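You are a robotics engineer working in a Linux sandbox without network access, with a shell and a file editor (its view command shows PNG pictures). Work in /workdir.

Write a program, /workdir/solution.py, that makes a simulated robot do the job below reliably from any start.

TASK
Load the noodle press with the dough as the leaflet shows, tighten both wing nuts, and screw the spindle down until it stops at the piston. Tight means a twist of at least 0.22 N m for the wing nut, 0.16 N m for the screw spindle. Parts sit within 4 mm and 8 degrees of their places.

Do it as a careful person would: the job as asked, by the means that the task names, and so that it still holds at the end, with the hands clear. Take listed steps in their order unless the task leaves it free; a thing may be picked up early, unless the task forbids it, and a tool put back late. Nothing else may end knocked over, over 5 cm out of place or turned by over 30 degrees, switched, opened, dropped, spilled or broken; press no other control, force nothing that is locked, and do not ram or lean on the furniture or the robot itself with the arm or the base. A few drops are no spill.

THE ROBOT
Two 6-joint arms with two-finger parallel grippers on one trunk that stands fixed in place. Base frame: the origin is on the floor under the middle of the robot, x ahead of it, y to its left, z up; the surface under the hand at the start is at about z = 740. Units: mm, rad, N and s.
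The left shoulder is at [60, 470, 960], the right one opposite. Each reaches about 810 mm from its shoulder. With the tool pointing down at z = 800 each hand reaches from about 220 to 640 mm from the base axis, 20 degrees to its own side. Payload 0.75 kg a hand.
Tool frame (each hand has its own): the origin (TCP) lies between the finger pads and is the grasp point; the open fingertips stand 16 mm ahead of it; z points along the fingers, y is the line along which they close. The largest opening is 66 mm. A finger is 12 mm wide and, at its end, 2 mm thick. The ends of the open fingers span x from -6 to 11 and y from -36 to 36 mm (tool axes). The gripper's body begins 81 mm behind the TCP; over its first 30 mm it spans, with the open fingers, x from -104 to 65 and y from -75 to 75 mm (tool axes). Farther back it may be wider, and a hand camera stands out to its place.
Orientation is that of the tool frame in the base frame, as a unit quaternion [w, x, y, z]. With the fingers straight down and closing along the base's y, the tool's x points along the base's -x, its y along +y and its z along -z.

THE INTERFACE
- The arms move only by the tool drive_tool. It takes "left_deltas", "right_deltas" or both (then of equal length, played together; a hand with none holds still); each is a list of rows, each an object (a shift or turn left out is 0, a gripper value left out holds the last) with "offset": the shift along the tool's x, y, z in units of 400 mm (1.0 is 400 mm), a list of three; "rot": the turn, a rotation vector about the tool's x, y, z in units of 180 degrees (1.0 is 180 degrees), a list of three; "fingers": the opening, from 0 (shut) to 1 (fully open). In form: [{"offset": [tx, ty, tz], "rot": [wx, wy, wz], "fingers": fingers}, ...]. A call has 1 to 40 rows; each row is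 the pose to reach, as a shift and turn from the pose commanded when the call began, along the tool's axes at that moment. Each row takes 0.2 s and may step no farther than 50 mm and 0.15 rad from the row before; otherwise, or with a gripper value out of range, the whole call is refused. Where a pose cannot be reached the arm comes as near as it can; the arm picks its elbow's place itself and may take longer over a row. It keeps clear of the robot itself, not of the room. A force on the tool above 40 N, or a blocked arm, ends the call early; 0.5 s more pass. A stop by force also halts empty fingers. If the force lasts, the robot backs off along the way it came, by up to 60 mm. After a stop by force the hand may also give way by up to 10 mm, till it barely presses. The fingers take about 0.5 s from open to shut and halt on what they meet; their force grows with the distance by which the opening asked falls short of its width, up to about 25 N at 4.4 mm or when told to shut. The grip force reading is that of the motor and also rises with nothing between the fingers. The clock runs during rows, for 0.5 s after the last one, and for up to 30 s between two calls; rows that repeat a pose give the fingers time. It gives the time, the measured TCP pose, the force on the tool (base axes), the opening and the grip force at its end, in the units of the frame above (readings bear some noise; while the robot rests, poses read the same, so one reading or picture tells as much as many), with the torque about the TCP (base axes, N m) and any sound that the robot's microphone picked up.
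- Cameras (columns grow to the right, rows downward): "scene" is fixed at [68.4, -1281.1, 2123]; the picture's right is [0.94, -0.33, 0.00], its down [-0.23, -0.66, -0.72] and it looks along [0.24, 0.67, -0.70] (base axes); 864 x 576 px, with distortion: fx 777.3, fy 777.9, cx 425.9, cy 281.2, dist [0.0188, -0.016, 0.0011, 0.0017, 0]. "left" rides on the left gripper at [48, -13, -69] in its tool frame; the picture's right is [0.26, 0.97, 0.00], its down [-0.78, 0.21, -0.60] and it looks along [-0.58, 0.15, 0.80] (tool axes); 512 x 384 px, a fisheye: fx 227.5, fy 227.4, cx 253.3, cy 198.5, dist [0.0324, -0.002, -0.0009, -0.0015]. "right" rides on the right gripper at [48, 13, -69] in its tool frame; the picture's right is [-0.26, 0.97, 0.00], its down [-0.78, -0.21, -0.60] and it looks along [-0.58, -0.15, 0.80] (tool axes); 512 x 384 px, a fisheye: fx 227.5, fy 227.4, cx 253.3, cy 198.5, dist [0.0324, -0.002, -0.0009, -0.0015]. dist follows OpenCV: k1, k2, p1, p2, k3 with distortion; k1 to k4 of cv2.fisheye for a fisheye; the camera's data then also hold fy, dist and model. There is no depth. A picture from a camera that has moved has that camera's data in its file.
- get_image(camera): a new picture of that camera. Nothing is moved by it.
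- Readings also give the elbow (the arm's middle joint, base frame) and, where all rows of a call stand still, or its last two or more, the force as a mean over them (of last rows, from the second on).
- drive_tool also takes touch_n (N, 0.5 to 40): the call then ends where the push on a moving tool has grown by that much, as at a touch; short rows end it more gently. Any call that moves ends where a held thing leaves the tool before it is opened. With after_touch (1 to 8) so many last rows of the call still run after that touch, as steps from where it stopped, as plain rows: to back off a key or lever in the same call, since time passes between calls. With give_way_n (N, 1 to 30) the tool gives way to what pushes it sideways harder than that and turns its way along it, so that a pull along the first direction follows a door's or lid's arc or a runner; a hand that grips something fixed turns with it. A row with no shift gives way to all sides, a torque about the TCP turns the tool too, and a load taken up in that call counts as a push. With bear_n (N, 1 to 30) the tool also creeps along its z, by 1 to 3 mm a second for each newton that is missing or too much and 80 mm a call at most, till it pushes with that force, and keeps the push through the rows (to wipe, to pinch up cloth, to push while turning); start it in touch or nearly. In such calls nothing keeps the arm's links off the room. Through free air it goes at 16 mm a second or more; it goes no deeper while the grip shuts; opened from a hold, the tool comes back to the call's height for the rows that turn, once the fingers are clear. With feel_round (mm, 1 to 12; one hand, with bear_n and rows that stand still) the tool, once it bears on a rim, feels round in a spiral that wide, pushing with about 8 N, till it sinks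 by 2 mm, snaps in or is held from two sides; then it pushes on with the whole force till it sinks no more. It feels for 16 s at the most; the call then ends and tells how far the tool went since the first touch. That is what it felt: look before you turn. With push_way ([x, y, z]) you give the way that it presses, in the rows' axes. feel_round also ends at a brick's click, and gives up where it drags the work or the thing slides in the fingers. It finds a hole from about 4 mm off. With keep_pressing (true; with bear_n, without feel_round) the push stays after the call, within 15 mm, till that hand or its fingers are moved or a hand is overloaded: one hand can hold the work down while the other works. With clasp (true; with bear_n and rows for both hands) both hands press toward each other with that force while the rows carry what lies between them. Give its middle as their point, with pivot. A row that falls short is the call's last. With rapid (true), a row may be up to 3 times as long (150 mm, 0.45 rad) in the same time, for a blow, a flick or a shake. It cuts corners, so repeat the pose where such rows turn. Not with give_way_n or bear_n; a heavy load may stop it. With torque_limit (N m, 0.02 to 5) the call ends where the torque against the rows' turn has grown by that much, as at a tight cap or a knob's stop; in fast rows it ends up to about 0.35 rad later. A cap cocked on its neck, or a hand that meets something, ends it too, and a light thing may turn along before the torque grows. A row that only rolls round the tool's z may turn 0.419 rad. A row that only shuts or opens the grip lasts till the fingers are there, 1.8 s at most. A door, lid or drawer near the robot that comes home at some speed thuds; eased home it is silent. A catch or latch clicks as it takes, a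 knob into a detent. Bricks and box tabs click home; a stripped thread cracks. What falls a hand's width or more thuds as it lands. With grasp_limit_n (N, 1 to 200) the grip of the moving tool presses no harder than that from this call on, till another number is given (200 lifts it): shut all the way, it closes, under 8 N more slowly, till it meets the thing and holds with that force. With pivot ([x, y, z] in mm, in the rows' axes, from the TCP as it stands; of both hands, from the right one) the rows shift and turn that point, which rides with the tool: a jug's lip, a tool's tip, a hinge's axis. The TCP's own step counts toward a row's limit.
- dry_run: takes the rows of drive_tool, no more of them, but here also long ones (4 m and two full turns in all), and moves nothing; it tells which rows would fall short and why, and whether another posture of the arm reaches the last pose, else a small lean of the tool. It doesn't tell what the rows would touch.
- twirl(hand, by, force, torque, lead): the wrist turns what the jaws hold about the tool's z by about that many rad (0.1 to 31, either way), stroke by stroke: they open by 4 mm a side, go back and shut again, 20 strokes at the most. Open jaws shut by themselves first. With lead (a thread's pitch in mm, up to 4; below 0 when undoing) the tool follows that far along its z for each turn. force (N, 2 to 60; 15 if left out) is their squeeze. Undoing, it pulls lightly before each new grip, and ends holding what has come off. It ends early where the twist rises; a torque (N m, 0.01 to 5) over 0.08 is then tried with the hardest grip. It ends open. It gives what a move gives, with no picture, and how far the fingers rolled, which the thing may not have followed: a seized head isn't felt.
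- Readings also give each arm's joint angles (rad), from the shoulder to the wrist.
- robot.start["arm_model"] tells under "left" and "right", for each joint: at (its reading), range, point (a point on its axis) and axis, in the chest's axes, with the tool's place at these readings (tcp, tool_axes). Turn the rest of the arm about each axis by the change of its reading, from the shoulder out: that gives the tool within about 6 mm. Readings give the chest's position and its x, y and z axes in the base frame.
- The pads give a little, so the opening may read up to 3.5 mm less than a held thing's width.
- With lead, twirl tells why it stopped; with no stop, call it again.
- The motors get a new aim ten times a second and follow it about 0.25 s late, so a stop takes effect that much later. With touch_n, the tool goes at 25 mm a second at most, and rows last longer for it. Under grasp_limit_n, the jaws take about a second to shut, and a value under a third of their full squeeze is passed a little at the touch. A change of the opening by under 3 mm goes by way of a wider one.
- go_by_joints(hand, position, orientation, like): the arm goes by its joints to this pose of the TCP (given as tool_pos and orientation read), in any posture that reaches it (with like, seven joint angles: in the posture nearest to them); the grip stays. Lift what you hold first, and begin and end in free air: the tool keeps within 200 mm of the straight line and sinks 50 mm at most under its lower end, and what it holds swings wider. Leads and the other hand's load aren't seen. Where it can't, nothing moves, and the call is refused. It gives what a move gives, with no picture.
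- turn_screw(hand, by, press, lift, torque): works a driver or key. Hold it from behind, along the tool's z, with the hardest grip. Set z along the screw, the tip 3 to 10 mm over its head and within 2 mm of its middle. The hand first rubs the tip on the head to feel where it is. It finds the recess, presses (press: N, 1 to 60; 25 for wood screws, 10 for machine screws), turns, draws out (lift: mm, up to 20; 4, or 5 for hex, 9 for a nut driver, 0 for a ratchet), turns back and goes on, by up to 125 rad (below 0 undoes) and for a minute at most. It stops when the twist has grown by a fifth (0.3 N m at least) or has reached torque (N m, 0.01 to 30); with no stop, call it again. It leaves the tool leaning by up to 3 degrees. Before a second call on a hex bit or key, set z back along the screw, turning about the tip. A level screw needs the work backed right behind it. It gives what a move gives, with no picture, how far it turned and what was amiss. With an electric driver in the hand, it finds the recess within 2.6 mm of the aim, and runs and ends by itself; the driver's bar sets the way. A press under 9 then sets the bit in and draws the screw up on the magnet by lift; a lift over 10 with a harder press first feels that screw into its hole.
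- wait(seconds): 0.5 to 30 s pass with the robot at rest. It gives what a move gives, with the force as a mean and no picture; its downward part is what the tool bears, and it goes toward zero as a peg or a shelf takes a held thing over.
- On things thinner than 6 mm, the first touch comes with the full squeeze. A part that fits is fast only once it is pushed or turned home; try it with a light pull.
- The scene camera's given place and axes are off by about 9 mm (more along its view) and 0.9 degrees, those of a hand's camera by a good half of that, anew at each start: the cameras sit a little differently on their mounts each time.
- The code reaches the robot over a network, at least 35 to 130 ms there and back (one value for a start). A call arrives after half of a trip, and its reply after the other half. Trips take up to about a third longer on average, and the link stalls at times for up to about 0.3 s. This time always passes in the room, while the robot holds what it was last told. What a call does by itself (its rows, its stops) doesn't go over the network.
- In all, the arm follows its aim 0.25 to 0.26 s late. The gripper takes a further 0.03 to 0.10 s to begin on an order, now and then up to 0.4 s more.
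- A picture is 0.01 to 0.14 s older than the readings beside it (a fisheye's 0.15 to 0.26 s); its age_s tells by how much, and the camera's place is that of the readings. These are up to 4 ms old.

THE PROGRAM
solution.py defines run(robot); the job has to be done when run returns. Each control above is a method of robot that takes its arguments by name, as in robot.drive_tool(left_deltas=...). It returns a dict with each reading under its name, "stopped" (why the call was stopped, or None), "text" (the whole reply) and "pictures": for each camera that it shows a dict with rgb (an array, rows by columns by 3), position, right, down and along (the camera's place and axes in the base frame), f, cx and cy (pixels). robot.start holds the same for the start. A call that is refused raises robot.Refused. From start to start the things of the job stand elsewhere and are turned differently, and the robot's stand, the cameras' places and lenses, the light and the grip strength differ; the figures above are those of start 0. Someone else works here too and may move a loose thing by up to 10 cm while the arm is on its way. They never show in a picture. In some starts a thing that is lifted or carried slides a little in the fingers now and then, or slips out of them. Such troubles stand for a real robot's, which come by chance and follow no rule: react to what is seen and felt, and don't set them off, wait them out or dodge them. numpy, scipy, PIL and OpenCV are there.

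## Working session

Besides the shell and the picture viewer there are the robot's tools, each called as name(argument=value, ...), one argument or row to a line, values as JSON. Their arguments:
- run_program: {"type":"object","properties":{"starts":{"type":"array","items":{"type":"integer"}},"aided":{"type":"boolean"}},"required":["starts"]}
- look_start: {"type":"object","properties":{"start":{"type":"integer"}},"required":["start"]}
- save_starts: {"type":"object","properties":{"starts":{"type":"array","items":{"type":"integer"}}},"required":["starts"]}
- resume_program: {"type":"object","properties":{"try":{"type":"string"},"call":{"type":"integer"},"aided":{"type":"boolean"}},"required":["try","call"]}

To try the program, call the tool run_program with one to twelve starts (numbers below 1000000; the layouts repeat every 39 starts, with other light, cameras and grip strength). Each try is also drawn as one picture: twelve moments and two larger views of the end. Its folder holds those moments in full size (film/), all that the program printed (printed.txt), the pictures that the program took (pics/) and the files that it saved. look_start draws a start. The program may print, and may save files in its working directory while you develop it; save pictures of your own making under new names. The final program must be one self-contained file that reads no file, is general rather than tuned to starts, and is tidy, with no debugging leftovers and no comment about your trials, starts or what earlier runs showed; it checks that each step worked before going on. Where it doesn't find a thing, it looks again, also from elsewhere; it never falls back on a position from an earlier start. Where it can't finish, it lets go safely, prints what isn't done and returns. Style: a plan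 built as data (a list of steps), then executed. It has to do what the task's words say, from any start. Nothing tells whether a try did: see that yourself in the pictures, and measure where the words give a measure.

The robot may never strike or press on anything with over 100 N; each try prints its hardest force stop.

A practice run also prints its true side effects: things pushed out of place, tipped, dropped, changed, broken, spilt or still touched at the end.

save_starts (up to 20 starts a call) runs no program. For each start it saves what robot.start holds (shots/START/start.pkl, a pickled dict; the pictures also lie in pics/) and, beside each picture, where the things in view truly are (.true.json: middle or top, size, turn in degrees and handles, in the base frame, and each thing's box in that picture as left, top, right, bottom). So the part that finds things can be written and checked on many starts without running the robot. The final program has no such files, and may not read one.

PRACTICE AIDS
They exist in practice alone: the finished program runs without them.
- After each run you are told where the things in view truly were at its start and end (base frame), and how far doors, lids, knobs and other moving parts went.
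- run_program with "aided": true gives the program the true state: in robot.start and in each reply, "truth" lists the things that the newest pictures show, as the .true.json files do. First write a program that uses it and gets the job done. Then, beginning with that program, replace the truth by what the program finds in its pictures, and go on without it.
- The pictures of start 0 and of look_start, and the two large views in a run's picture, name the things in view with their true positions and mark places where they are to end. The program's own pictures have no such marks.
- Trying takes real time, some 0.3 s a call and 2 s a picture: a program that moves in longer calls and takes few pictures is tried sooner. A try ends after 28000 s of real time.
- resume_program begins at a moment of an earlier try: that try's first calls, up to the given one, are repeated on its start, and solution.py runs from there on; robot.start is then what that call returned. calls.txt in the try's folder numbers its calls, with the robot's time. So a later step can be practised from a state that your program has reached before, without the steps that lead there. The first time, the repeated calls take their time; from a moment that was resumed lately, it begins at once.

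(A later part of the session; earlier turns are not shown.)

```bash
cd /workdir && ls && cat mk.sh && wc -l geo.py kin.py est.py parts.py arm.py find.py world.py debug.py proto.py exp.py off.py
```

```text
arm.py
debug.py
dev.py
dv.py
est.py
exp.py
find.py
geo.py
kin.py
lib0.py
mk.sh
mke.sh
models.py
mont.py
off.py
parts.py
pics
proto.py
runs
shots
solution.py
start0
tmp
world.py
#!/bin/bash
cd /workdir; cat "$@" | grep -v -E '^from (geo|kin|models|dv|see|act|est|parts|arm|plan|job|find) import' > solution.py
  408 geo.py
   85 kin.py
   91 est.py
  131 parts.py
  122 arm.py
  108 find.py
   88 world.py
   15 debug.py
  231 proto.py
   35 exp.py
   36 off.py
 1350 total
```

```bash
cd /workdir && cat geo.py kin.py
```

```text
import itertools
import math
import numpy as np
import cv2
from scipy.linalg import block_diag
from scipy.spatial.transform import Rotation
from scipy.spatial import ConvexHull
from scipy.ndimage import map_coordinates

X, Y, Z = np.eye(3)
TABLE = 740.0


# ---------------------------------------------------------------- poses

def unit(v):
    v = np.asarray(v, float)
    return v / (np.linalg.norm(v, axis=-1, keepdims=True) + 1e-12)


def turn(vector):
    return Rotation.from_rotvec(vector).as_matrix()


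def turn_of(matrix):
    return Rotation.from_matrix(matrix[:3, :3]).as_rotvec()


def frame(place=(0, 0, 0), axes=None):
    pose = np.eye(4)
    pose[:3, 3] = place
    if axes is not None:
        pose[:3, :3] = axes
    return pose


def upright(x, y, z, yaw=0.0):
    return frame((x, y, z), turn(Z * yaw))


def inverse(pose):
    return frame(-pose[:3, :3].T @ pose[:3, 3], pose[:3, :3].T)


def carry(pose, points):
    return np.asarray(points, float) @ pose[:3, :3].T + pose[:3, 3]


def nudge(pose, step):
    """The pose shifted by step[:3] and turned about its origin by step[3:], in the outer axes."""
    return frame(pose[:3, 3] + step[:3], turn(step[3:]) @ pose[:3, :3])


def gap(pose, other):
    """The step that nudges other to pose."""
    return np.r_[pose[:3, 3] - other[:3, 3], turn_of(pose[:3, :3] @ other[:3, :3].T)]


def yaw_of(pose):
    return math.atan2(pose[1, 0], pose[0, 0])


def wrap(angle, period=2 * math.pi):
    return (angle + period / 2) % period - period / 2


def across(axis):
    u = unit(np.cross(axis, X if abs(axis[0]) < 0.9 else Y))
    return u, np.cross(axis, u)


# ---------------------------------------------------------------- solids

class Tube:
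    """A round rod from a to b, with a bore if one is given."""

    def __init__(self, stuff, a, b, radius, bore=0.0, rims=(0, 1), count=None):
        self.stuff, self.a, self.b = stuff, np.array(a, float), np.array(b, float)
        self.radius, self.bore, self.rims = radius, bore, rims
        self.length = np.linalg.norm(self.b - self.a)
        self.axis = (self.b - self.a) / self.length
        self.round, self.long = count or (int(np.clip(2.5 * radius, 16, 60)), int(np.clip(self.length / 3.5, 2, 20)))

    def hit(self, eye, rays):
        start = eye - self.a
        height, climb = start @ self.axis, rays @ self.axis
        climb = np.where(np.abs(climb) < 1e-9, 1e-9, climb)
        ends = -height / climb, (self.length - height) / climb
        flat = start - height * self.axis
        a, b = np.maximum(1 - climb ** 2, 1e-12), rays @ flat

        def span(radius):
            square = b * b - a * (flat @ flat - radius * radius)
            root = np.sqrt(np.maximum(square, 0))
            return np.where(square > 0, (-b - root) / a, np.inf), np.where(square > 0, (-b + root) / a, -np.inf)

        near, far = span(self.radius)
        near, far = np.maximum(near, np.minimum(*ends)), np.minimum(far, np.maximum(*ends))
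        if self.bore:
            enter, leave = span(self.bore)
            near = np.where((near > enter) & (near < leave), leave, near)
        return np.where((near < far) & (near > 0), near, np.inf)

    def outline(self, eye):
        u, v = across(self.axis)
        angles = np.arange(self.round)[:, None] * 2 * math.pi / self.round
        out, along = np.cos(angles) * u + np.sin(angles) * v, np.cos(angles) * v - np.sin(angles) * u
        points, ways = [], []
        for rim in self.rims:
            for radius in (self.radius, self.bore):
                if radius:
                    points.append((self.a, self.b)[rim] + radius * out)
                    ways.append(along)
        flat = eye - self.a
        flat = flat - (flat @ self.axis) * self.axis
        cosine = min(self.radius / (np.linalg.norm(flat) + 1e-9), 1.0)
        steps = (np.arange(self.long)[:, None] + 0.5) / self.long * self.length * self.axis
        for sign in (-1, 1):
            side = cosine * unit(flat) + sign * math.sqrt(1 - cosine ** 2) * np.cross(self.axis, unit(flat))
            points.append(self.a + steps + self.radius * side)
            ways.append(np.tile(self.axis, (self.long, 1)))
        return np.vstack(points), np.vstack(ways)


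class Ball:
    def __init__(self, stuff, centre, radius, count=24):
        self.stuff, self.centre, self.radius, self.count = stuff, np.array(centre, float), radius, count

    def hit(self, eye, rays):
        start = eye - self.centre
        b = rays @ start
        square = b * b - start @ start + self.radius ** 2
        near = -b - np.sqrt(np.maximum(square, 0))
        return np.where((square > 0) & (near > 0), near, np.inf)

    def outline(self, eye):
        distance = np.linalg.norm(eye - self.centre)
        axis, sine = (eye - self.centre) / distance, min(self.radius / distance, 1.0)
        u = unit(np.cross(axis, [0.3, 0.9, 0.01]))
        v = np.cross(axis, u)
        angles = np.arange(self.count)[:, None] * 2 * math.pi / max(self.count, 1)
        out = np.cos(angles) * u + np.sin(angles) * v
        return self.centre + self.radius * (sine * axis + math.sqrt(1 - sine ** 2) * out), np.cross(axis, out)


class Hull:
    """The convex hull of some corners; lines are the (corner, corner, samples) that show as edges."""

    def __init__(self, stuff, corners, lines=()):
        self.stuff, self.corners = stuff, np.array(corners, float)
        self.faces = np.unique(np.round(ConvexHull(self.corners).equations, 6), axis=0)
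        points, ways = [np.zeros((0, 3))], [np.zeros((0, 3))]
        for i, j, count in lines:
            a, b = self.corners[i], self.corners[j]
            points.append(a + (np.arange(count)[:, None] + 0.5) / count * (b - a))
            ways.append(np.tile(unit(b - a), (count, 1)))
        self.points, self.ways = np.vstack(points), np.vstack(ways)

    def hit(self, eye, rays):
        height, climb = self.faces[:, :3] @ eye + self.faces[:, 3], rays @ self.faces[:, :3].T
        reach = -height / np.where(np.abs(climb) < 1e-9, 1e-9, climb)
        near = np.where(climb < 0, reach, -np.inf).max(axis=1)
        far = np.where(climb >= 0, reach, np.inf).min(axis=1)
        return np.where((near < far) & (near > 0), near, np.inf)

    def outline(self, eye):
        return self.points, self.ways


def box(stuff, low, high, counts=(0, 0, 0)):
    corners = [[(low, high)[k >> axis & 1][axis] for axis in range(3)] for k in range(8)]
    lines = [(k, k | 1 << axis, counts[axis]) for axis in range(3) for k in range(8) if counts[axis] and not k >> axis & 1]
    return Hull(stuff, corners, lines)


def cast(scene, eye, rays):
    """Depth and stuff of what each ray meets first; scene is a list of (solids, pose)."""
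    depth, stuff = np.full(len(rays), np.inf), np.zeros(len(rays), int)
    for solids, pose in scene:
        own_eye, own_rays = carry(inverse(pose), eye), rays @ pose[:3, :3]
        for solid in solids:
            reach = solid.hit(own_eye, own_rays)
            stuff = np.where(reach < depth, solid.stuff, stuff)
            depth = np.minimum(depth, reach)
    return depth, stuff


NOTHING, IRON, POST, STEEL, BRASS, DOUGH, WOOD, FINGER, SHINE = range(9)


# ---------------------------------------------------------------- pictures

class Picture:
    """A camera's picture with its lens; all geometry here is in the camera's own frame."""

    def __init__(self, shot):
        self.rgb = np.asarray(shot['rgb'])
        self.focus, self.middle = np.array([shot['f'], shot.get('fy', shot['f'])]), np.array([shot['cx'], shot['cy']])
        self.lens, self.fisheye = np.array(shot.get('dist', np.zeros(5)), float), shot.get('model') == 'fisheye'
        axes = Rotation.from_matrix(np.column_stack([shot['right'], shot['down'], shot['along']])).as_matrix()
        self.told = frame(shot['position'], axes)
        self.colour = cv2.GaussianBlur(self.rgb.astype(np.float32), (0, 0), 0.6)
        self.height, self.width = self.rgb.shape[:2]

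    def pixels(self, points):
        points = np.atleast_2d(points)
        k = self.lens
        if self.fisheye:
            side = np.hypot(points[:, 0], points[:, 1]) + 1e-9
            angle = np.arctan2(side, points[:, 2])
            s = np.minimum(angle, 1.6) ** 2
            flat = points[:, :2] * (angle * (1 + s * (k[0] + s * (k[1] + s * (k[2] + s * k[3])))) / side)[:, None]
        else:
            x, y = (points[:, :2] / np.maximum(points[:, 2:], 1e-6)).T
            s = np.minimum(x * x + y * y, 2.0)
            grow = 1 + s * (k[0] + s * (k[1] + s * k[4]))
            flat = np.column_stack([x * grow + 2 * k[2] * x * y + k[3] * (s + 2 * x * x),
                                    y * grow + 2 * k[3] * x * y + k[2] * (s + 2 * y * y)])
        return flat * self.focus + self.middle

    def rays(self, pixels):
        pixels = np.atleast_2d(pixels).astype(float)
        flat = (pixels - self.middle) / self.focus
        if not self.fisheye:
            for _ in range(4):
                flat = flat + (pixels - self.pixels(np.column_stack([flat, np.ones(len(flat))]))) / self.focus
            return unit(np.column_stack([flat, np.ones(len(flat))]))
        bent = np.linalg.norm(flat, axis=1) + 1e-9
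        angle, k = bent, self.lens
        for _ in range(4):
            s = angle ** 2
            angle = bent / (1 + s * (k[0] + s * (k[1] + s * (k[2] + s * k[3]))))
        return np.column_stack([flat * (np.sin(angle) / bent)[:, None], np.cos(angle)])

    def inside(self, pixels, margin=3):
        good = np.all((pixels > margin) & (pixels < [self.width - 1 - margin, self.height - 1 - margin]), axis=-1)
        if self.fisheye:
            good &= np.linalg.norm(pixels - self.middle, axis=-1) < 250 - margin
        return good

    def sample(self, pixels):
        flat = pixels.reshape(-1, 2).T[::-1]
        planes = [map_coordinates(self.colour[:, :, c], flat, order=1, mode='nearest') for c in range(3)]
        return np.stack(planes, axis=-1).reshape(pixels.shape[:-1] + (3,))


def outline_of(solids, eye):
    parts = [solid.outline(eye) for solid in solids]
    return np.vstack([p[0] for p in parts]), np.vstack([p[1] for p in parts])


class Edges:
    """The visible edge points of a model at a pose, with what lies on either side of each."""

    def __init__(self, picture, solids, pose, others=()):
        points, ways = outline_of(solids, inverse(pose)[:3, 3])
        seen = carry(pose, points)
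        pixels = picture.pixels(seen)
        along = picture.pixels(seen + 0.05 * ways @ pose[:3, :3].T) - pixels
        index = np.flatnonzero(picture.inside(pixels) & (seen[:, 2] > 0))
        points, seen, pixels, along = points[index], seen[index], pixels[index], unit(along[index])
        normals = np.column_stack([-along[:, 1], along[:, 0]])
        scene, distance = [(solids, pose)] + list(others), np.linalg.norm(seen, axis=1)
        probes = np.vstack([pixels + s * normals for s in (-1.5, -0.15, 0.15, 1.5)])
        depth, stuff = (a.reshape(4, -1) for a in cast(scene, np.zeros(3), picture.rays(probes)))
        near = np.minimum(depth, distance + 400)
        visible = np.maximum(near[1], near[2]) > distance - 0.6
        kink = np.abs(near[0] + near[3] - 2 * distance) > 0.7 * 1.5 * distance / picture.focus[0]
        keep = visible & (kink | (stuff[0] != stuff[3]))
        self.index, self.points, self.pixels, self.normals = index[keep], points[keep], pixels[keep], normals[keep]
        self.behind, self.ahead = stuff[0, keep], stuff[3, keep]
        self.step = (np.abs(near[1] - near[2]) > 2)[keep]


GREY = np.array([0.3, 0.5, 0.2])
YELLOW = np.array([0.6, 0.4, -1.0])
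RED = np.array([1.2, -0.8, -0.4])


def contrast_rule(behind, ahead):
    """The colour change expected across an edge from one stuff to another; zero where it may be any."""
    if behind == ahead:
        return np.zeros(3)
    for stuff, colour in ((FINGER, -GREY), (BRASS, YELLOW), (WOOD, RED), (DOUGH, GREY), (SHINE, GREY), (IRON, -GREY)):
        if stuff in (behind, ahead):
            if stuff == IRON and POST in (behind, ahead):
                break
            return colour if stuff == ahead else -colour
    return np.zeros(3)


RULES = np.array([[contrast_rule(a, b) for b in range(9)] for a in range(9)])


def edge_scores(picture, edges, offsets):
    """How much each place along each edge point's normal looks like that edge, from 0 toward 1."""
    along = edges.normals[:, None, ::-1] * [1, -1]
    line = edges.pixels[:, None] + offsets[None, :, None] * edges.normals[:, None]
    wide = np.concatenate([line[:, :1] - np.array([1.0, 0.5])[:, None] * edges.normals[:, None], line,
                           line[:, -1:] + np.array([0.5, 1.0])[:, None] * edges.normals[:, None]], axis=1)
    colours = sum(picture.sample(wide + k * along) for k in (-1, 0, 1)) / 3
    change = colours[:, 4:] - colours[:, :-4]
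    rule = RULES[edges.behind, edges.ahead]
    score = np.where(rule.any(axis=1)[:, None], np.einsum('nsc,nc->ns', change, rule),
                     np.linalg.norm(change, axis=2) / math.sqrt(3))
    level = (colours[:, 2:-2] @ GREY).mean(axis=1, keepdims=True)
    return np.maximum(score, 0) / (0.1 * level + 6) * picture.inside(line, 1)


def match(picture, edges, reach):
    """For each edge point the shift along its normal to the edge in the picture, and how sure that is."""
    offsets = np.arange(-math.ceil(reach) - 0.5, math.ceil(reach) + 0.6, 0.5)
    score = edge_scores(picture, edges, offsets)
    before, here, after = score[:, :-2], score[:, 1:-1], score[:, 2:]
    merit = np.where((here >= before) & (here > after), here / (1 + here), 0) * np.exp(-(offsets[1:-1] / reach) ** 2)
    rows, best = np.arange(len(score)), merit.argmax(axis=1)
    a, b, c = before[rows, best], here[rows, best], after[rows, best]
    shift = offsets[1:-1][best] + 0.25 * (a - c) / np.minimum(a - 2 * b + c, -1e-9) * (merit[rows, best] > 0)
    return shift, np.where(merit[rows, best] > 0, b * b / (0.25 + b * b), 0)


def fit(picture, solids, pose, spread, others=(), reaches=(6, 4, 3, 2, 2), anchor=None):
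    """Refine a model's pose in the camera's frame to the picture's edges.

    spread is a 6 x k matrix whose columns are the steps (as for nudge) that the pose may be off from the anchor,
    one standard deviation each. Gives the pose, the share of edge points that agree, and their information matrix.
    """
    anchor = pose if anchor is None else anchor
    state = np.linalg.lstsq(spread, gap(pose, anchor), rcond=None)[0]
    share, information = 0.0, np.zeros((6, 6))
    for reach in reaches:
        pose = nudge(anchor, spread @ state)
        edges = Edges(picture, solids, pose, others)
        if len(edges.points) < 8:
            return pose, 0.0, np.zeros((6, 6))
        shift, sure = match(picture, edges, reach)
        slope = slopes(picture, edges, pose)
        lever, step = slope @ spread, np.zeros(len(state))
        for width in (reach, reach / 2, max(reach / 3, 0.7), max(reach / 4, 0.6)):
            weight = sure / (1 + ((shift - lever @ step) / width) ** 2) ** 2 / 1.5 ** 2
            step = np.linalg.solve(lever.T * weight @ lever + np.eye(len(state)), lever.T * weight @ shift - state)
        state = state + step
        share = float(np.mean(sure * (np.abs(shift - lever @ step) < 1.0)))
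        information = slope.T * weight @ slope
    return nudge(anchor, spread @ state), share, information


def slopes(picture, edges, pose):
    """How far each edge point moves along its normal, in pixels, for a nudge of the pose."""
    seen = carry(pose, edges.points)
    shift = np.column_stack([np.sum((picture.pixels(seen + 0.01 * axis) - edges.pixels) * edges.normals, axis=1)
                             for axis in (X, Y, Z)]) / 0.01
    return np.hstack([shift, np.cross(seen - pose[:3, 3], shift)])


def search(picture, solids, pose, steps, others=()):
    """Of the pose nudged by each of the steps, the one whose edges agree best with the picture, and how well."""
    edges = Edges(picture, solids, pose, others)
    if len(edges.points) < 8:
        return pose, 0.0
    pick = np.linspace(0, len(edges.points) - 1, min(len(edges.points), 220)).astype(int)
    arms = edges.points[pick] @ pose[:3, :3].T
    turned = np.einsum('kij,nj->kni', Rotation.from_rotvec(steps[:, 3:]).as_matrix(), arms)
    pixels = picture.pixels((turned + (pose[:3, 3] + steps[:, :3])[:, None]).reshape(-1, 3)).reshape(len(steps), -1, 2)
    good = picture.inside(pixels)
    cols, rows = (np.clip(np.rint(pixels[..., k]).astype(int), 0, n - 1) for k, n in enumerate((picture.width, picture.height)))
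    soft = cv2.GaussianBlur(picture.colour, (0, 0), 1.2)
    level = 0.1 * soft @ GREY + 6
    slope_x, slope_y = (cv2.Sobel(soft, cv2.CV_32F, *way) / (2.5 * level[..., None]) for way in ((1, 0), (0, 1)))
    normals, rule = edges.normals[pick].astype(np.float32), RULES[edges.behind, edges.ahead][pick]
    change = slope_x[rows, cols] * normals[:, :1] + slope_y[rows, cols] * normals[:, 1:]
    score = np.where(rule.any(axis=1), np.einsum('knc,nc->kn', change, rule), 0.6 * np.linalg.norm(change, axis=2) / math.sqrt(3))
    merit = np.mean(good * score / (1 + np.abs(score)), axis=1)
    return nudge(pose, steps[merit.argmax()]), float(merit.max())


def lattice(*ranges):
    """All sums of one step from each range; a range is (six-vector, how far either way, how many values)."""
    steps = np.zeros((1, 6))
    for way, far, count in ranges:
        steps = (steps[:, None] + np.linspace(-far, far, count)[:, None] * way).reshape(-1, 6)
    return steps


def shift_of(way):
    return np.r_[way, 0, 0, 0]


def spin_of(axis):
    return np.r_[0, 0, 0, axis]


def hunt(picture, solids, pose, spread, others=(), budget=9000):
    """Search three standard deviations round a pose, along the ways that show most in the picture; then fit."""
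    edges = Edges(picture, solids, pose, others)
    if len(edges.points) < 12:
        return pose, 0.0, np.zeros((6, 6))
    _, sizes, ways = np.linalg.svd(slopes(picture, edges, pose) @ spread / math.sqrt(len(edges.points)), full_matrices=False)
    halves, best = np.floor(2.0 * sizes + 0.3), pose
    while halves.any():
        used = halves.copy()
        while np.prod(2 * used + 1) > budget:
            used = np.floor(used * 0.9)
        steps = lattice(*[(spread @ way, 1.5 * half / size, int(2 * count + 1))
                          for way, size, half, count in zip(ways, sizes, halves, used) if count])
        best, _ = search(picture, solids, best, steps, others)
        halves = np.where(used < halves, np.ceil(halves / (used + 1)), 0) if np.any(used < halves) else 0 * halves
    return fit(picture, solids, best, 3 * spread, others, (4, 3, 2, 2), pose)
from geo import *


# ---------------------------------------------------------------- arms

SIDE = {'left': 1, 'right': -1}
UPPER, FORE, WRIST, CROOK = math.hypot(300, 60), 300.0, 200.0, math.atan2(60, 300)
DOWNWARD = np.diag([-1.0, 1.0, -1.0])


def shoulder(hand):
    return np.array([60.0, 470.0 * SIDE[hand], 960.0])


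def about_y(angle):
    c, s = math.cos(angle), math.sin(angle)
    return np.array([[c, 0, s], [0, 1, 0], [-s, 0, c]])


def about_z(angle):
    c, s = math.cos(angle), math.sin(angle)
    return np.array([[c, -s, 0], [s, c, 0], [0, 0, 1]])


def chain(hand, q):
    """The tool's pose at six joint angles, and a point on each joint's axis with that axis."""
    side, base = SIDE[hand], shoulder(hand)
    swing = about_z(-side * q[0])
    elbow = base + UPPER * (swing @ about_y(q[1] + CROOK))[:, 2]
    fore = swing @ about_y(q[1] + q[2])
    wrist = elbow + FORE * fore[:, 2]
    rolled = fore @ about_z(-side * q[3])
    tool = rolled @ about_y(q[4]) @ about_z(-side * q[5])
    points = np.array([base, base, elbow, wrist, wrist, wrist])
    axes = np.array([-side * Z, swing[:, 1], swing[:, 1], -side * fore[:, 2], rolled[:, 1], -side * tool[:, 2]])
    return frame(wrist + WRIST * tool[:, 2], tool), points, axes


def joints_for(hand, pose):
    """The joint angles that reach the pose with the elbow up and the wrist unflipped, or come nearest to it."""
    side = SIDE[hand]
    reach = pose[:3, 3] - WRIST * pose[:3, 2] - shoulder(hand)
    span = np.linalg.norm(reach)
    heading, slope = math.atan2(reach[1], reach[0]), math.acos(reach[2] / span)
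    span = min(max(span, 60.0), UPPER + FORE - 0.5)
    upper = slope - math.acos((UPPER ** 2 + span ** 2 - FORE ** 2) / (2 * UPPER * span))
    fore = upper + math.acos((span ** 2 - UPPER ** 2 - FORE ** 2) / (2 * UPPER * FORE))
    rest = (about_z(heading) @ about_y(fore)).T @ pose[:3, :3]
    return np.array([-side * heading, upper - CROOK, fore - upper + CROOK, -side * math.atan2(rest[1, 2], rest[0, 2]),
                     math.acos(np.clip(rest[2, 2], -1, 1)), -side * math.atan2(rest[2, 1], -rest[2, 0])])


def stretch(hand, pose):
    return np.linalg.norm(pose[:3, 3] - WRIST * pose[:3, 2] - shoulder(hand))


def bearing(hand, place):
    way = np.asarray(place)[:2] - shoulder(hand)[:2]
    return math.atan2(way[1], way[0])


def pointing(place, yaw, lean=0.0, toward=None):
    """Fingers down with the tool's -x along yaw, then leant so that they point toward that heading."""
    toward = yaw if toward is None else toward
    return frame(place, turn(lean * np.array([math.sin(toward), -math.cos(toward), 0])) @ about_z(yaw) @ DOWNWARD)


def read_pose(reply, hand):
    w, x, y, z = reply[hand + '_orientation']
    return frame(reply[hand + '_tool_pos'], Rotation.from_quat([x, y, z, w]).as_matrix())


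def read_joints(reply, hand):
    return np.array(reply[hand + '_joint angles'])[[0, 1, 3, 4, 5, 6]]


def within_reach(hand, pose, far=590.0):
    """The pose, leant about the TCP just as much as the arm needs to reach it."""
    toward = bearing(hand, pose[:3, 3])
    step = np.r_[0, 0, 0, 0.03 * math.sin(toward), -0.03 * math.cos(toward), 0]
    for _ in range(45):
        if stretch(hand, pose) <= far:
            break
        pose = nudge(pose, step)
    return pose
```

```bash
cd /workdir && cat est.py parts.py
```

```text
from geo import *
from kin import *


# ---------------------------------------------------------------- what is where

OFFSET_DOUBT = np.radians([1.5, 0.8, 0.8, 4.0, 1.5, 4.0])
MOUNT_DOUBT = np.array([0.6, 0.6, 1.0, 0.004, 0.004, 0.004])
VIEW_DOUBT = np.array([0.45, 0.45, 0.45, 0.003, 0.003, 0.003])


class View:
    """A hand camera's picture with the arm's readings at that moment."""

    def __init__(self, hand, picture, joints, reading, width):
        self.hand, self.picture, self.joints, self.reading, self.width = hand, picture, joints, reading, width


class Estimate:
    """Least squares over all sightings for each arm's joint offsets and camera mount, and for the poses of things."""

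    def __init__(self, mounts):
        self.anchors, self.sightings = [], []
        self.state, self.prior, self.covariance = np.zeros(0), np.zeros(0), np.zeros((0, 0))
        self.offset_slot = {hand: self.add(None, OFFSET_DOUBT) for hand in SIDE}
        self.mount_slot = {hand: self.add(mounts[hand], MOUNT_DOUBT) for hand in SIDE}

    def add(self, anchor, doubt):
        """Take in six more unknowns and give their slot."""
        self.anchors.append(anchor)
        self.state, self.prior = np.r_[self.state, np.zeros(6)], np.r_[self.prior, 1 / np.square(doubt)]
        self.covariance = block_diag(self.covariance, np.diag(np.square(doubt)))
        return len(self.anchors) - 1

    def pose(self, slot):
        return nudge(self.anchors[slot], self.state.reshape(-1, 6)[slot])

    def offsets(self, hand):
        return self.state.reshape(-1, 6)[self.offset_slot[hand]]

    def mount(self, hand):
        return self.pose(self.mount_slot[hand])

    def tool(self, hand, joints, reading):
        """The true pose of a tool at these readings."""
        return chain(hand, joints + self.offsets(hand))[0] @ inverse(chain(hand, joints)[0]) @ reading

    def camera(self, view):
        return self.tool(view.hand, view.joints, view.reading) @ self.mount(view.hand)

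    def linear(self, view, slot):
        """A thing's pose as a view should show it, its slopes to the unknowns, which those are, and the view's own noise."""
        tool = self.tool(view.hand, view.joints, view.reading)
        camera, pose = tool @ self.mount(view.hand), self.pose(slot)
        _, points, axes = chain(view.hand, view.joints + self.offsets(view.hand))

        def shifts(ways):
            return np.hstack([ways, np.zeros((3, 3))])

        def spins(ways, about):
            return np.hstack([np.cross(ways, pose[:3, 3] - about), ways])

        own = tool[:3, :3].T
        back = block_diag(camera[:3, :3].T, camera[:3, :3].T)
        slope = back @ np.vstack([-spins(axes, points), -shifts(own), -spins(own, camera[:3, 3]), np.eye(6)]).T
        noise = back @ np.vstack([shifts(own), spins(own, tool[:3, 3])]).T * VIEW_DOUBT
        slots = np.array([self.offset_slot[view.hand], self.mount_slot[view.hand], slot])
        return inverse(camera) @ pose, slope, (6 * slots[:, None] + np.arange(6)).ravel(), noise @ noise.T

    def expect(self, view, slot):
        """A thing's pose as a view should show it, and the spread of that (as for fit)."""
        pose, slope, index, noise = self.linear(view, slot)
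        return pose, np.linalg.cholesky(slope @ self.covariance[np.ix_(index, index)] @ slope.T + noise)

    def note(self, view, slot, seen, information):
        self.sightings.append((View(view.hand, None, view.joints, view.reading, view.width), slot, seen, information))
        self.solve()

    def solve(self):
        for _ in range(2):
            normal, pull = np.diag(self.prior), -self.prior * self.state
            for view, slot, seen, information in self.sightings:
                pose, slope, index, noise = self.linear(view, slot)
                miss = gap(seen, pose)
                weight = information @ np.linalg.inv(np.eye(6) + noise @ information)
                if view is not self.sightings[-1][0]:
                    weight = weight / max(1.0, math.sqrt(abs(miss @ weight @ miss) / 12))
                normal[np.ix_(index, index)] += slope.T @ weight @ slope
                pull[index] += slope.T @ weight @ miss
            self.covariance = np.linalg.inv(normal)
            self.state = self.state + self.covariance @ pull
from geo import *
from kin import *


# ---------------------------------------------------------------- shapes, each with its origin under its middle

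STUD_SPACING, LEDGE, RING_TOP, SHOULDER, STUD_TOP = 58.0, 83.0, 97.1, 181.0, 208.0


def stand_shape():
    solids = [Tube(IRON, (0, 0, LEDGE), (0, 0, RING_TOP), 39.56, 27.77, rims=(1,), count=(60, 3)),
              Tube(IRON, (0, 0, 77.7), (0, 0, LEDGE), 39.56, 21.5, count=(60, 2))]
    for k in (-1, 1):
        y = k * STUD_SPACING
        solids += [Tube(POST, (0, y, 94.6), (0, y, SHOULDER), 6.95, rims=(1,), count=(16, 16)),
                   Tube(STEEL, (0, y, SHOULDER), (0, y, STUD_TOP), 3.6, rims=(1,), count=(12, 8)),
                   box(IRON, (-10.5, k * 36, 82.2), (10.5, k * 67.3, 94.6), (4, 6, 2))]
    for k in range(3):
        out = turn(Z * k * 2 * math.pi / 3) @ X
        knee = out * 59.9 + Z * 74.7
        solids += [Ball(IRON, out * 96.7 + Z * 6.8, 14.5), Ball(IRON, knee, 7.1, 0),
                   Tube(IRON, out * 36 + Z * 84.3, knee, 7.1, rims=(), count=(8, 5)),
                   Tube(IRON, knee, out * 96.7 + Z * 13.9, 7.1, rims=(), count=(8, 18))]
    return solids


def bar_shape():
    solids = [Tube(BRASS, (0, 0, 0), (0, 0, 20), 12.35, 7.1, rims=(1,), count=(32, 2))]
    for k in (-1, 1):
        solids += [Tube(BRASS, (k * STUD_SPACING, 0, 0), (k * STUD_SPACING, 0, 14), 12.86, 4.84, count=(32, 2)),
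                   box(BRASS, (k * 7.2, -12.86, 0), (k * 52, 12.86, 14), (14, 0, 0))]
    return solids


def nut_shape():
    solids = [Tube(SHINE, (0, 0, 11.7), (0, 0, 11.9), 7.8, 4.0, rims=(1,), count=(24, 0)),
              Tube(STEEL, (0, 0, 0), (0, 0, 11.7), 7.8, 4.0, rims=(), count=(8, 0))]
    for k in (-1, 1):
        outline = ((7.5, 4), (7.5, 13), (13, 23.4), (17, 23.4), (19, 17))
        solids += [Hull(STEEL, [(k * x, y, z) for y in (-1.8, 1.8) for x, z in outline]),
                   box(SHINE, (k * 13.2, -1.9, 23.5), (k * 17, 1.9, 23.8), (2, 2, 0))]
    return solids


def spindle_shape():
    return [Tube(STEEL, (0, 0, 0), (0, 0, 68), 6.0, rims=(0,), count=(16, 16)),
            Tube(STEEL, (0, 0, 68), (0, 0, 89.6), 9.2, rims=(1,), count=(30, 5)),
            *(Tube(WOOD, (k * 9, 0, 81), (k * 50, 0, 81), 6.4, rims=(1,), count=(16, 20)) for k in (-1, 1))]


def fingers_shape(width):
    solids = []
    for k in (-1, 1):
        corners = [(-0.9, -0.14, 15.3), (9.05, -0.14, 15.3), (-0.9, 1.36, 15.3), (9.05, 1.36, 15.3),
                   (-23.1, 6, -45), (21.55, 6, -45), (-23.1, 22, -45), (21.55, 27.4, -45)]
        inner = width / 2
        solids += [Hull(FINGER, [(x, k * (inner + y), z) for x, y, z in corners], [(0, 1, 8), (0, 4, 30), (3, 7, 30), (1, 3, 1)]),
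                   Tube(FINGER, (17.6, k * (inner + 7.1), -50.3), (17.6, k * (inner + 25.4), -50.3), 10.25, count=(40, 10)),
                   box(FINGER, (-22, k * (inner + 8), -85), (22, k * (inner + 24), -52))]
    return solids


SHAPES = {
    'stand': stand_shape(),
    'disc': [Tube(BRASS, (0, 0, 0), (0, 0, 4), 26.5, count=(60, 2))],
    'barrel': [Tube(BRASS, (0, 0, 0), (0, 0, 69.8), 26.8, 24.95, count=(60, 16))],
    'dough': [Tube(DOUGH, (0, 0, 0), (0, 0, 40.2), 22.1, count=(50, 12))],
    'piston': [Tube(BRASS, (0, 0, 0), (0, 0, 7), 24.1, count=(60, 2)),
               Tube(BRASS, (0, 0, 7), (0, 0, 42.9), 8.9, rims=(1,), count=(24, 10))],
    'bar': bar_shape(),
    'nut': nut_shape(),
    'spindle': spindle_shape(),
    'block': [box(WOOD, (-60.3, -35.3, 0), (60.3, 35.3, 22), (20, 12, 3))],
    'saucer': [Tube(SHINE, (0, 0, 0), (0, 0, 10), 51.5, rims=(1,), count=(60, 0))],
    'leaflet': [Hull(DOUGH, [(x, y, z) for y in (-210, 210) for x, z in ((-96.5, 0), (75, 265), (96.5, 0))],
                     [(0, 3, 60), (0, 1, 30), (3, 4, 30)])],
}


# ---------------------------------------------------------------- room to move

def hand_shape(hand, width):
    """The gripper with its camera and the wrist behind it, as convex solids in the tool's frame."""
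    y = -13 * SIDE[hand]
    solids = [solid for solid in fingers_shape(width) if isinstance(solid, Hull)]
    solids += [box(FINGER, (-27, k * (width / 2 + 7), -80), (28, k * (width / 2 + 27), -41)) for k in (-1, 1)]
    return solids + [box(FINGER, low, high) for low, high in (
        ((-25, -75, -105), (25, 75, -76)), ((25, y - 15, -98), (66, y + 15, -72)),
        ((-38, -38, -235), (38, 38, -85)), ((-113, -25, -145), (-35, 25, -97)))]


def skin(solids, pitch=5.0):
    """Points all over the surface of some solids."""
    points = []
    for solid in solids:
        if isinstance(solid, Tube):
            u, v = across(solid.axis)
            angles = np.linspace(0, 2 * math.pi, max(8, int(2 * math.pi * solid.radius / pitch)), endpoint=False)[:, None]
            ring = solid.radius * (np.cos(angles) * u + np.sin(angles) * v)
            points += [ring + centre for centre in np.linspace(solid.a, solid.b, int(solid.length / pitch) + 2)]
        elif isinstance(solid, Ball):
            points.append(solid.centre + solid.radius * unit(lattice(*[(shift_of(way), 1, 4) for way in (X, Y, Z)])[:, :3]))
        else:
            points += [np.linspace(a, b, int(np.linalg.norm(a - b) / pitch) + 2)
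                       for a, b in itertools.combinations(solid.corners, 2)]
    points = np.vstack(points)
    return points[np.unique(np.round(points / (0.4 * pitch)), axis=0, return_index=True)[1]]


def clearance(solids, pose, points):
    """How near any of the points comes to the convex solids at that pose; below zero inside them."""
    points = carry(inverse(pose), points)
    points = points[(points[:, 2] < 45) & (np.abs(points[:, 1]) < 105) & (np.abs(points[:, 0] + 25) < 120)]
    return min([30.0] + [(points @ s.faces[:, :3].T + s.faces[:, 3]).max(axis=1).min() for s in solids if len(points)])


SKINS = {kind: skin(solids) for kind, solids in SHAPES.items()}
STANDING = frame(Z * TABLE)
RESTS = {
    'stand': [(upright(0, 0, TABLE, k * 2 * math.pi / 3 - 1), 2 * math.pi / 3) for k in range(3)],
    'leaflet': [(upright(0, 0, TABLE, -0.6), 1.2)],
    'block': [(STANDING, math.pi)],
    'saucer': [(STANDING, 0)],
    'disc': [(frame(Z * (TABLE + 40)), 0)],
    'barrel': [(STANDING, 0)],
    'dough': [(STANDING, 0)],
    'piston': [(STANDING, 0)],
    'bar': [(STANDING, math.pi)],
    'nut': [(STANDING, math.pi)],
    'spindle': [(STANDING, math.pi)],
}
```

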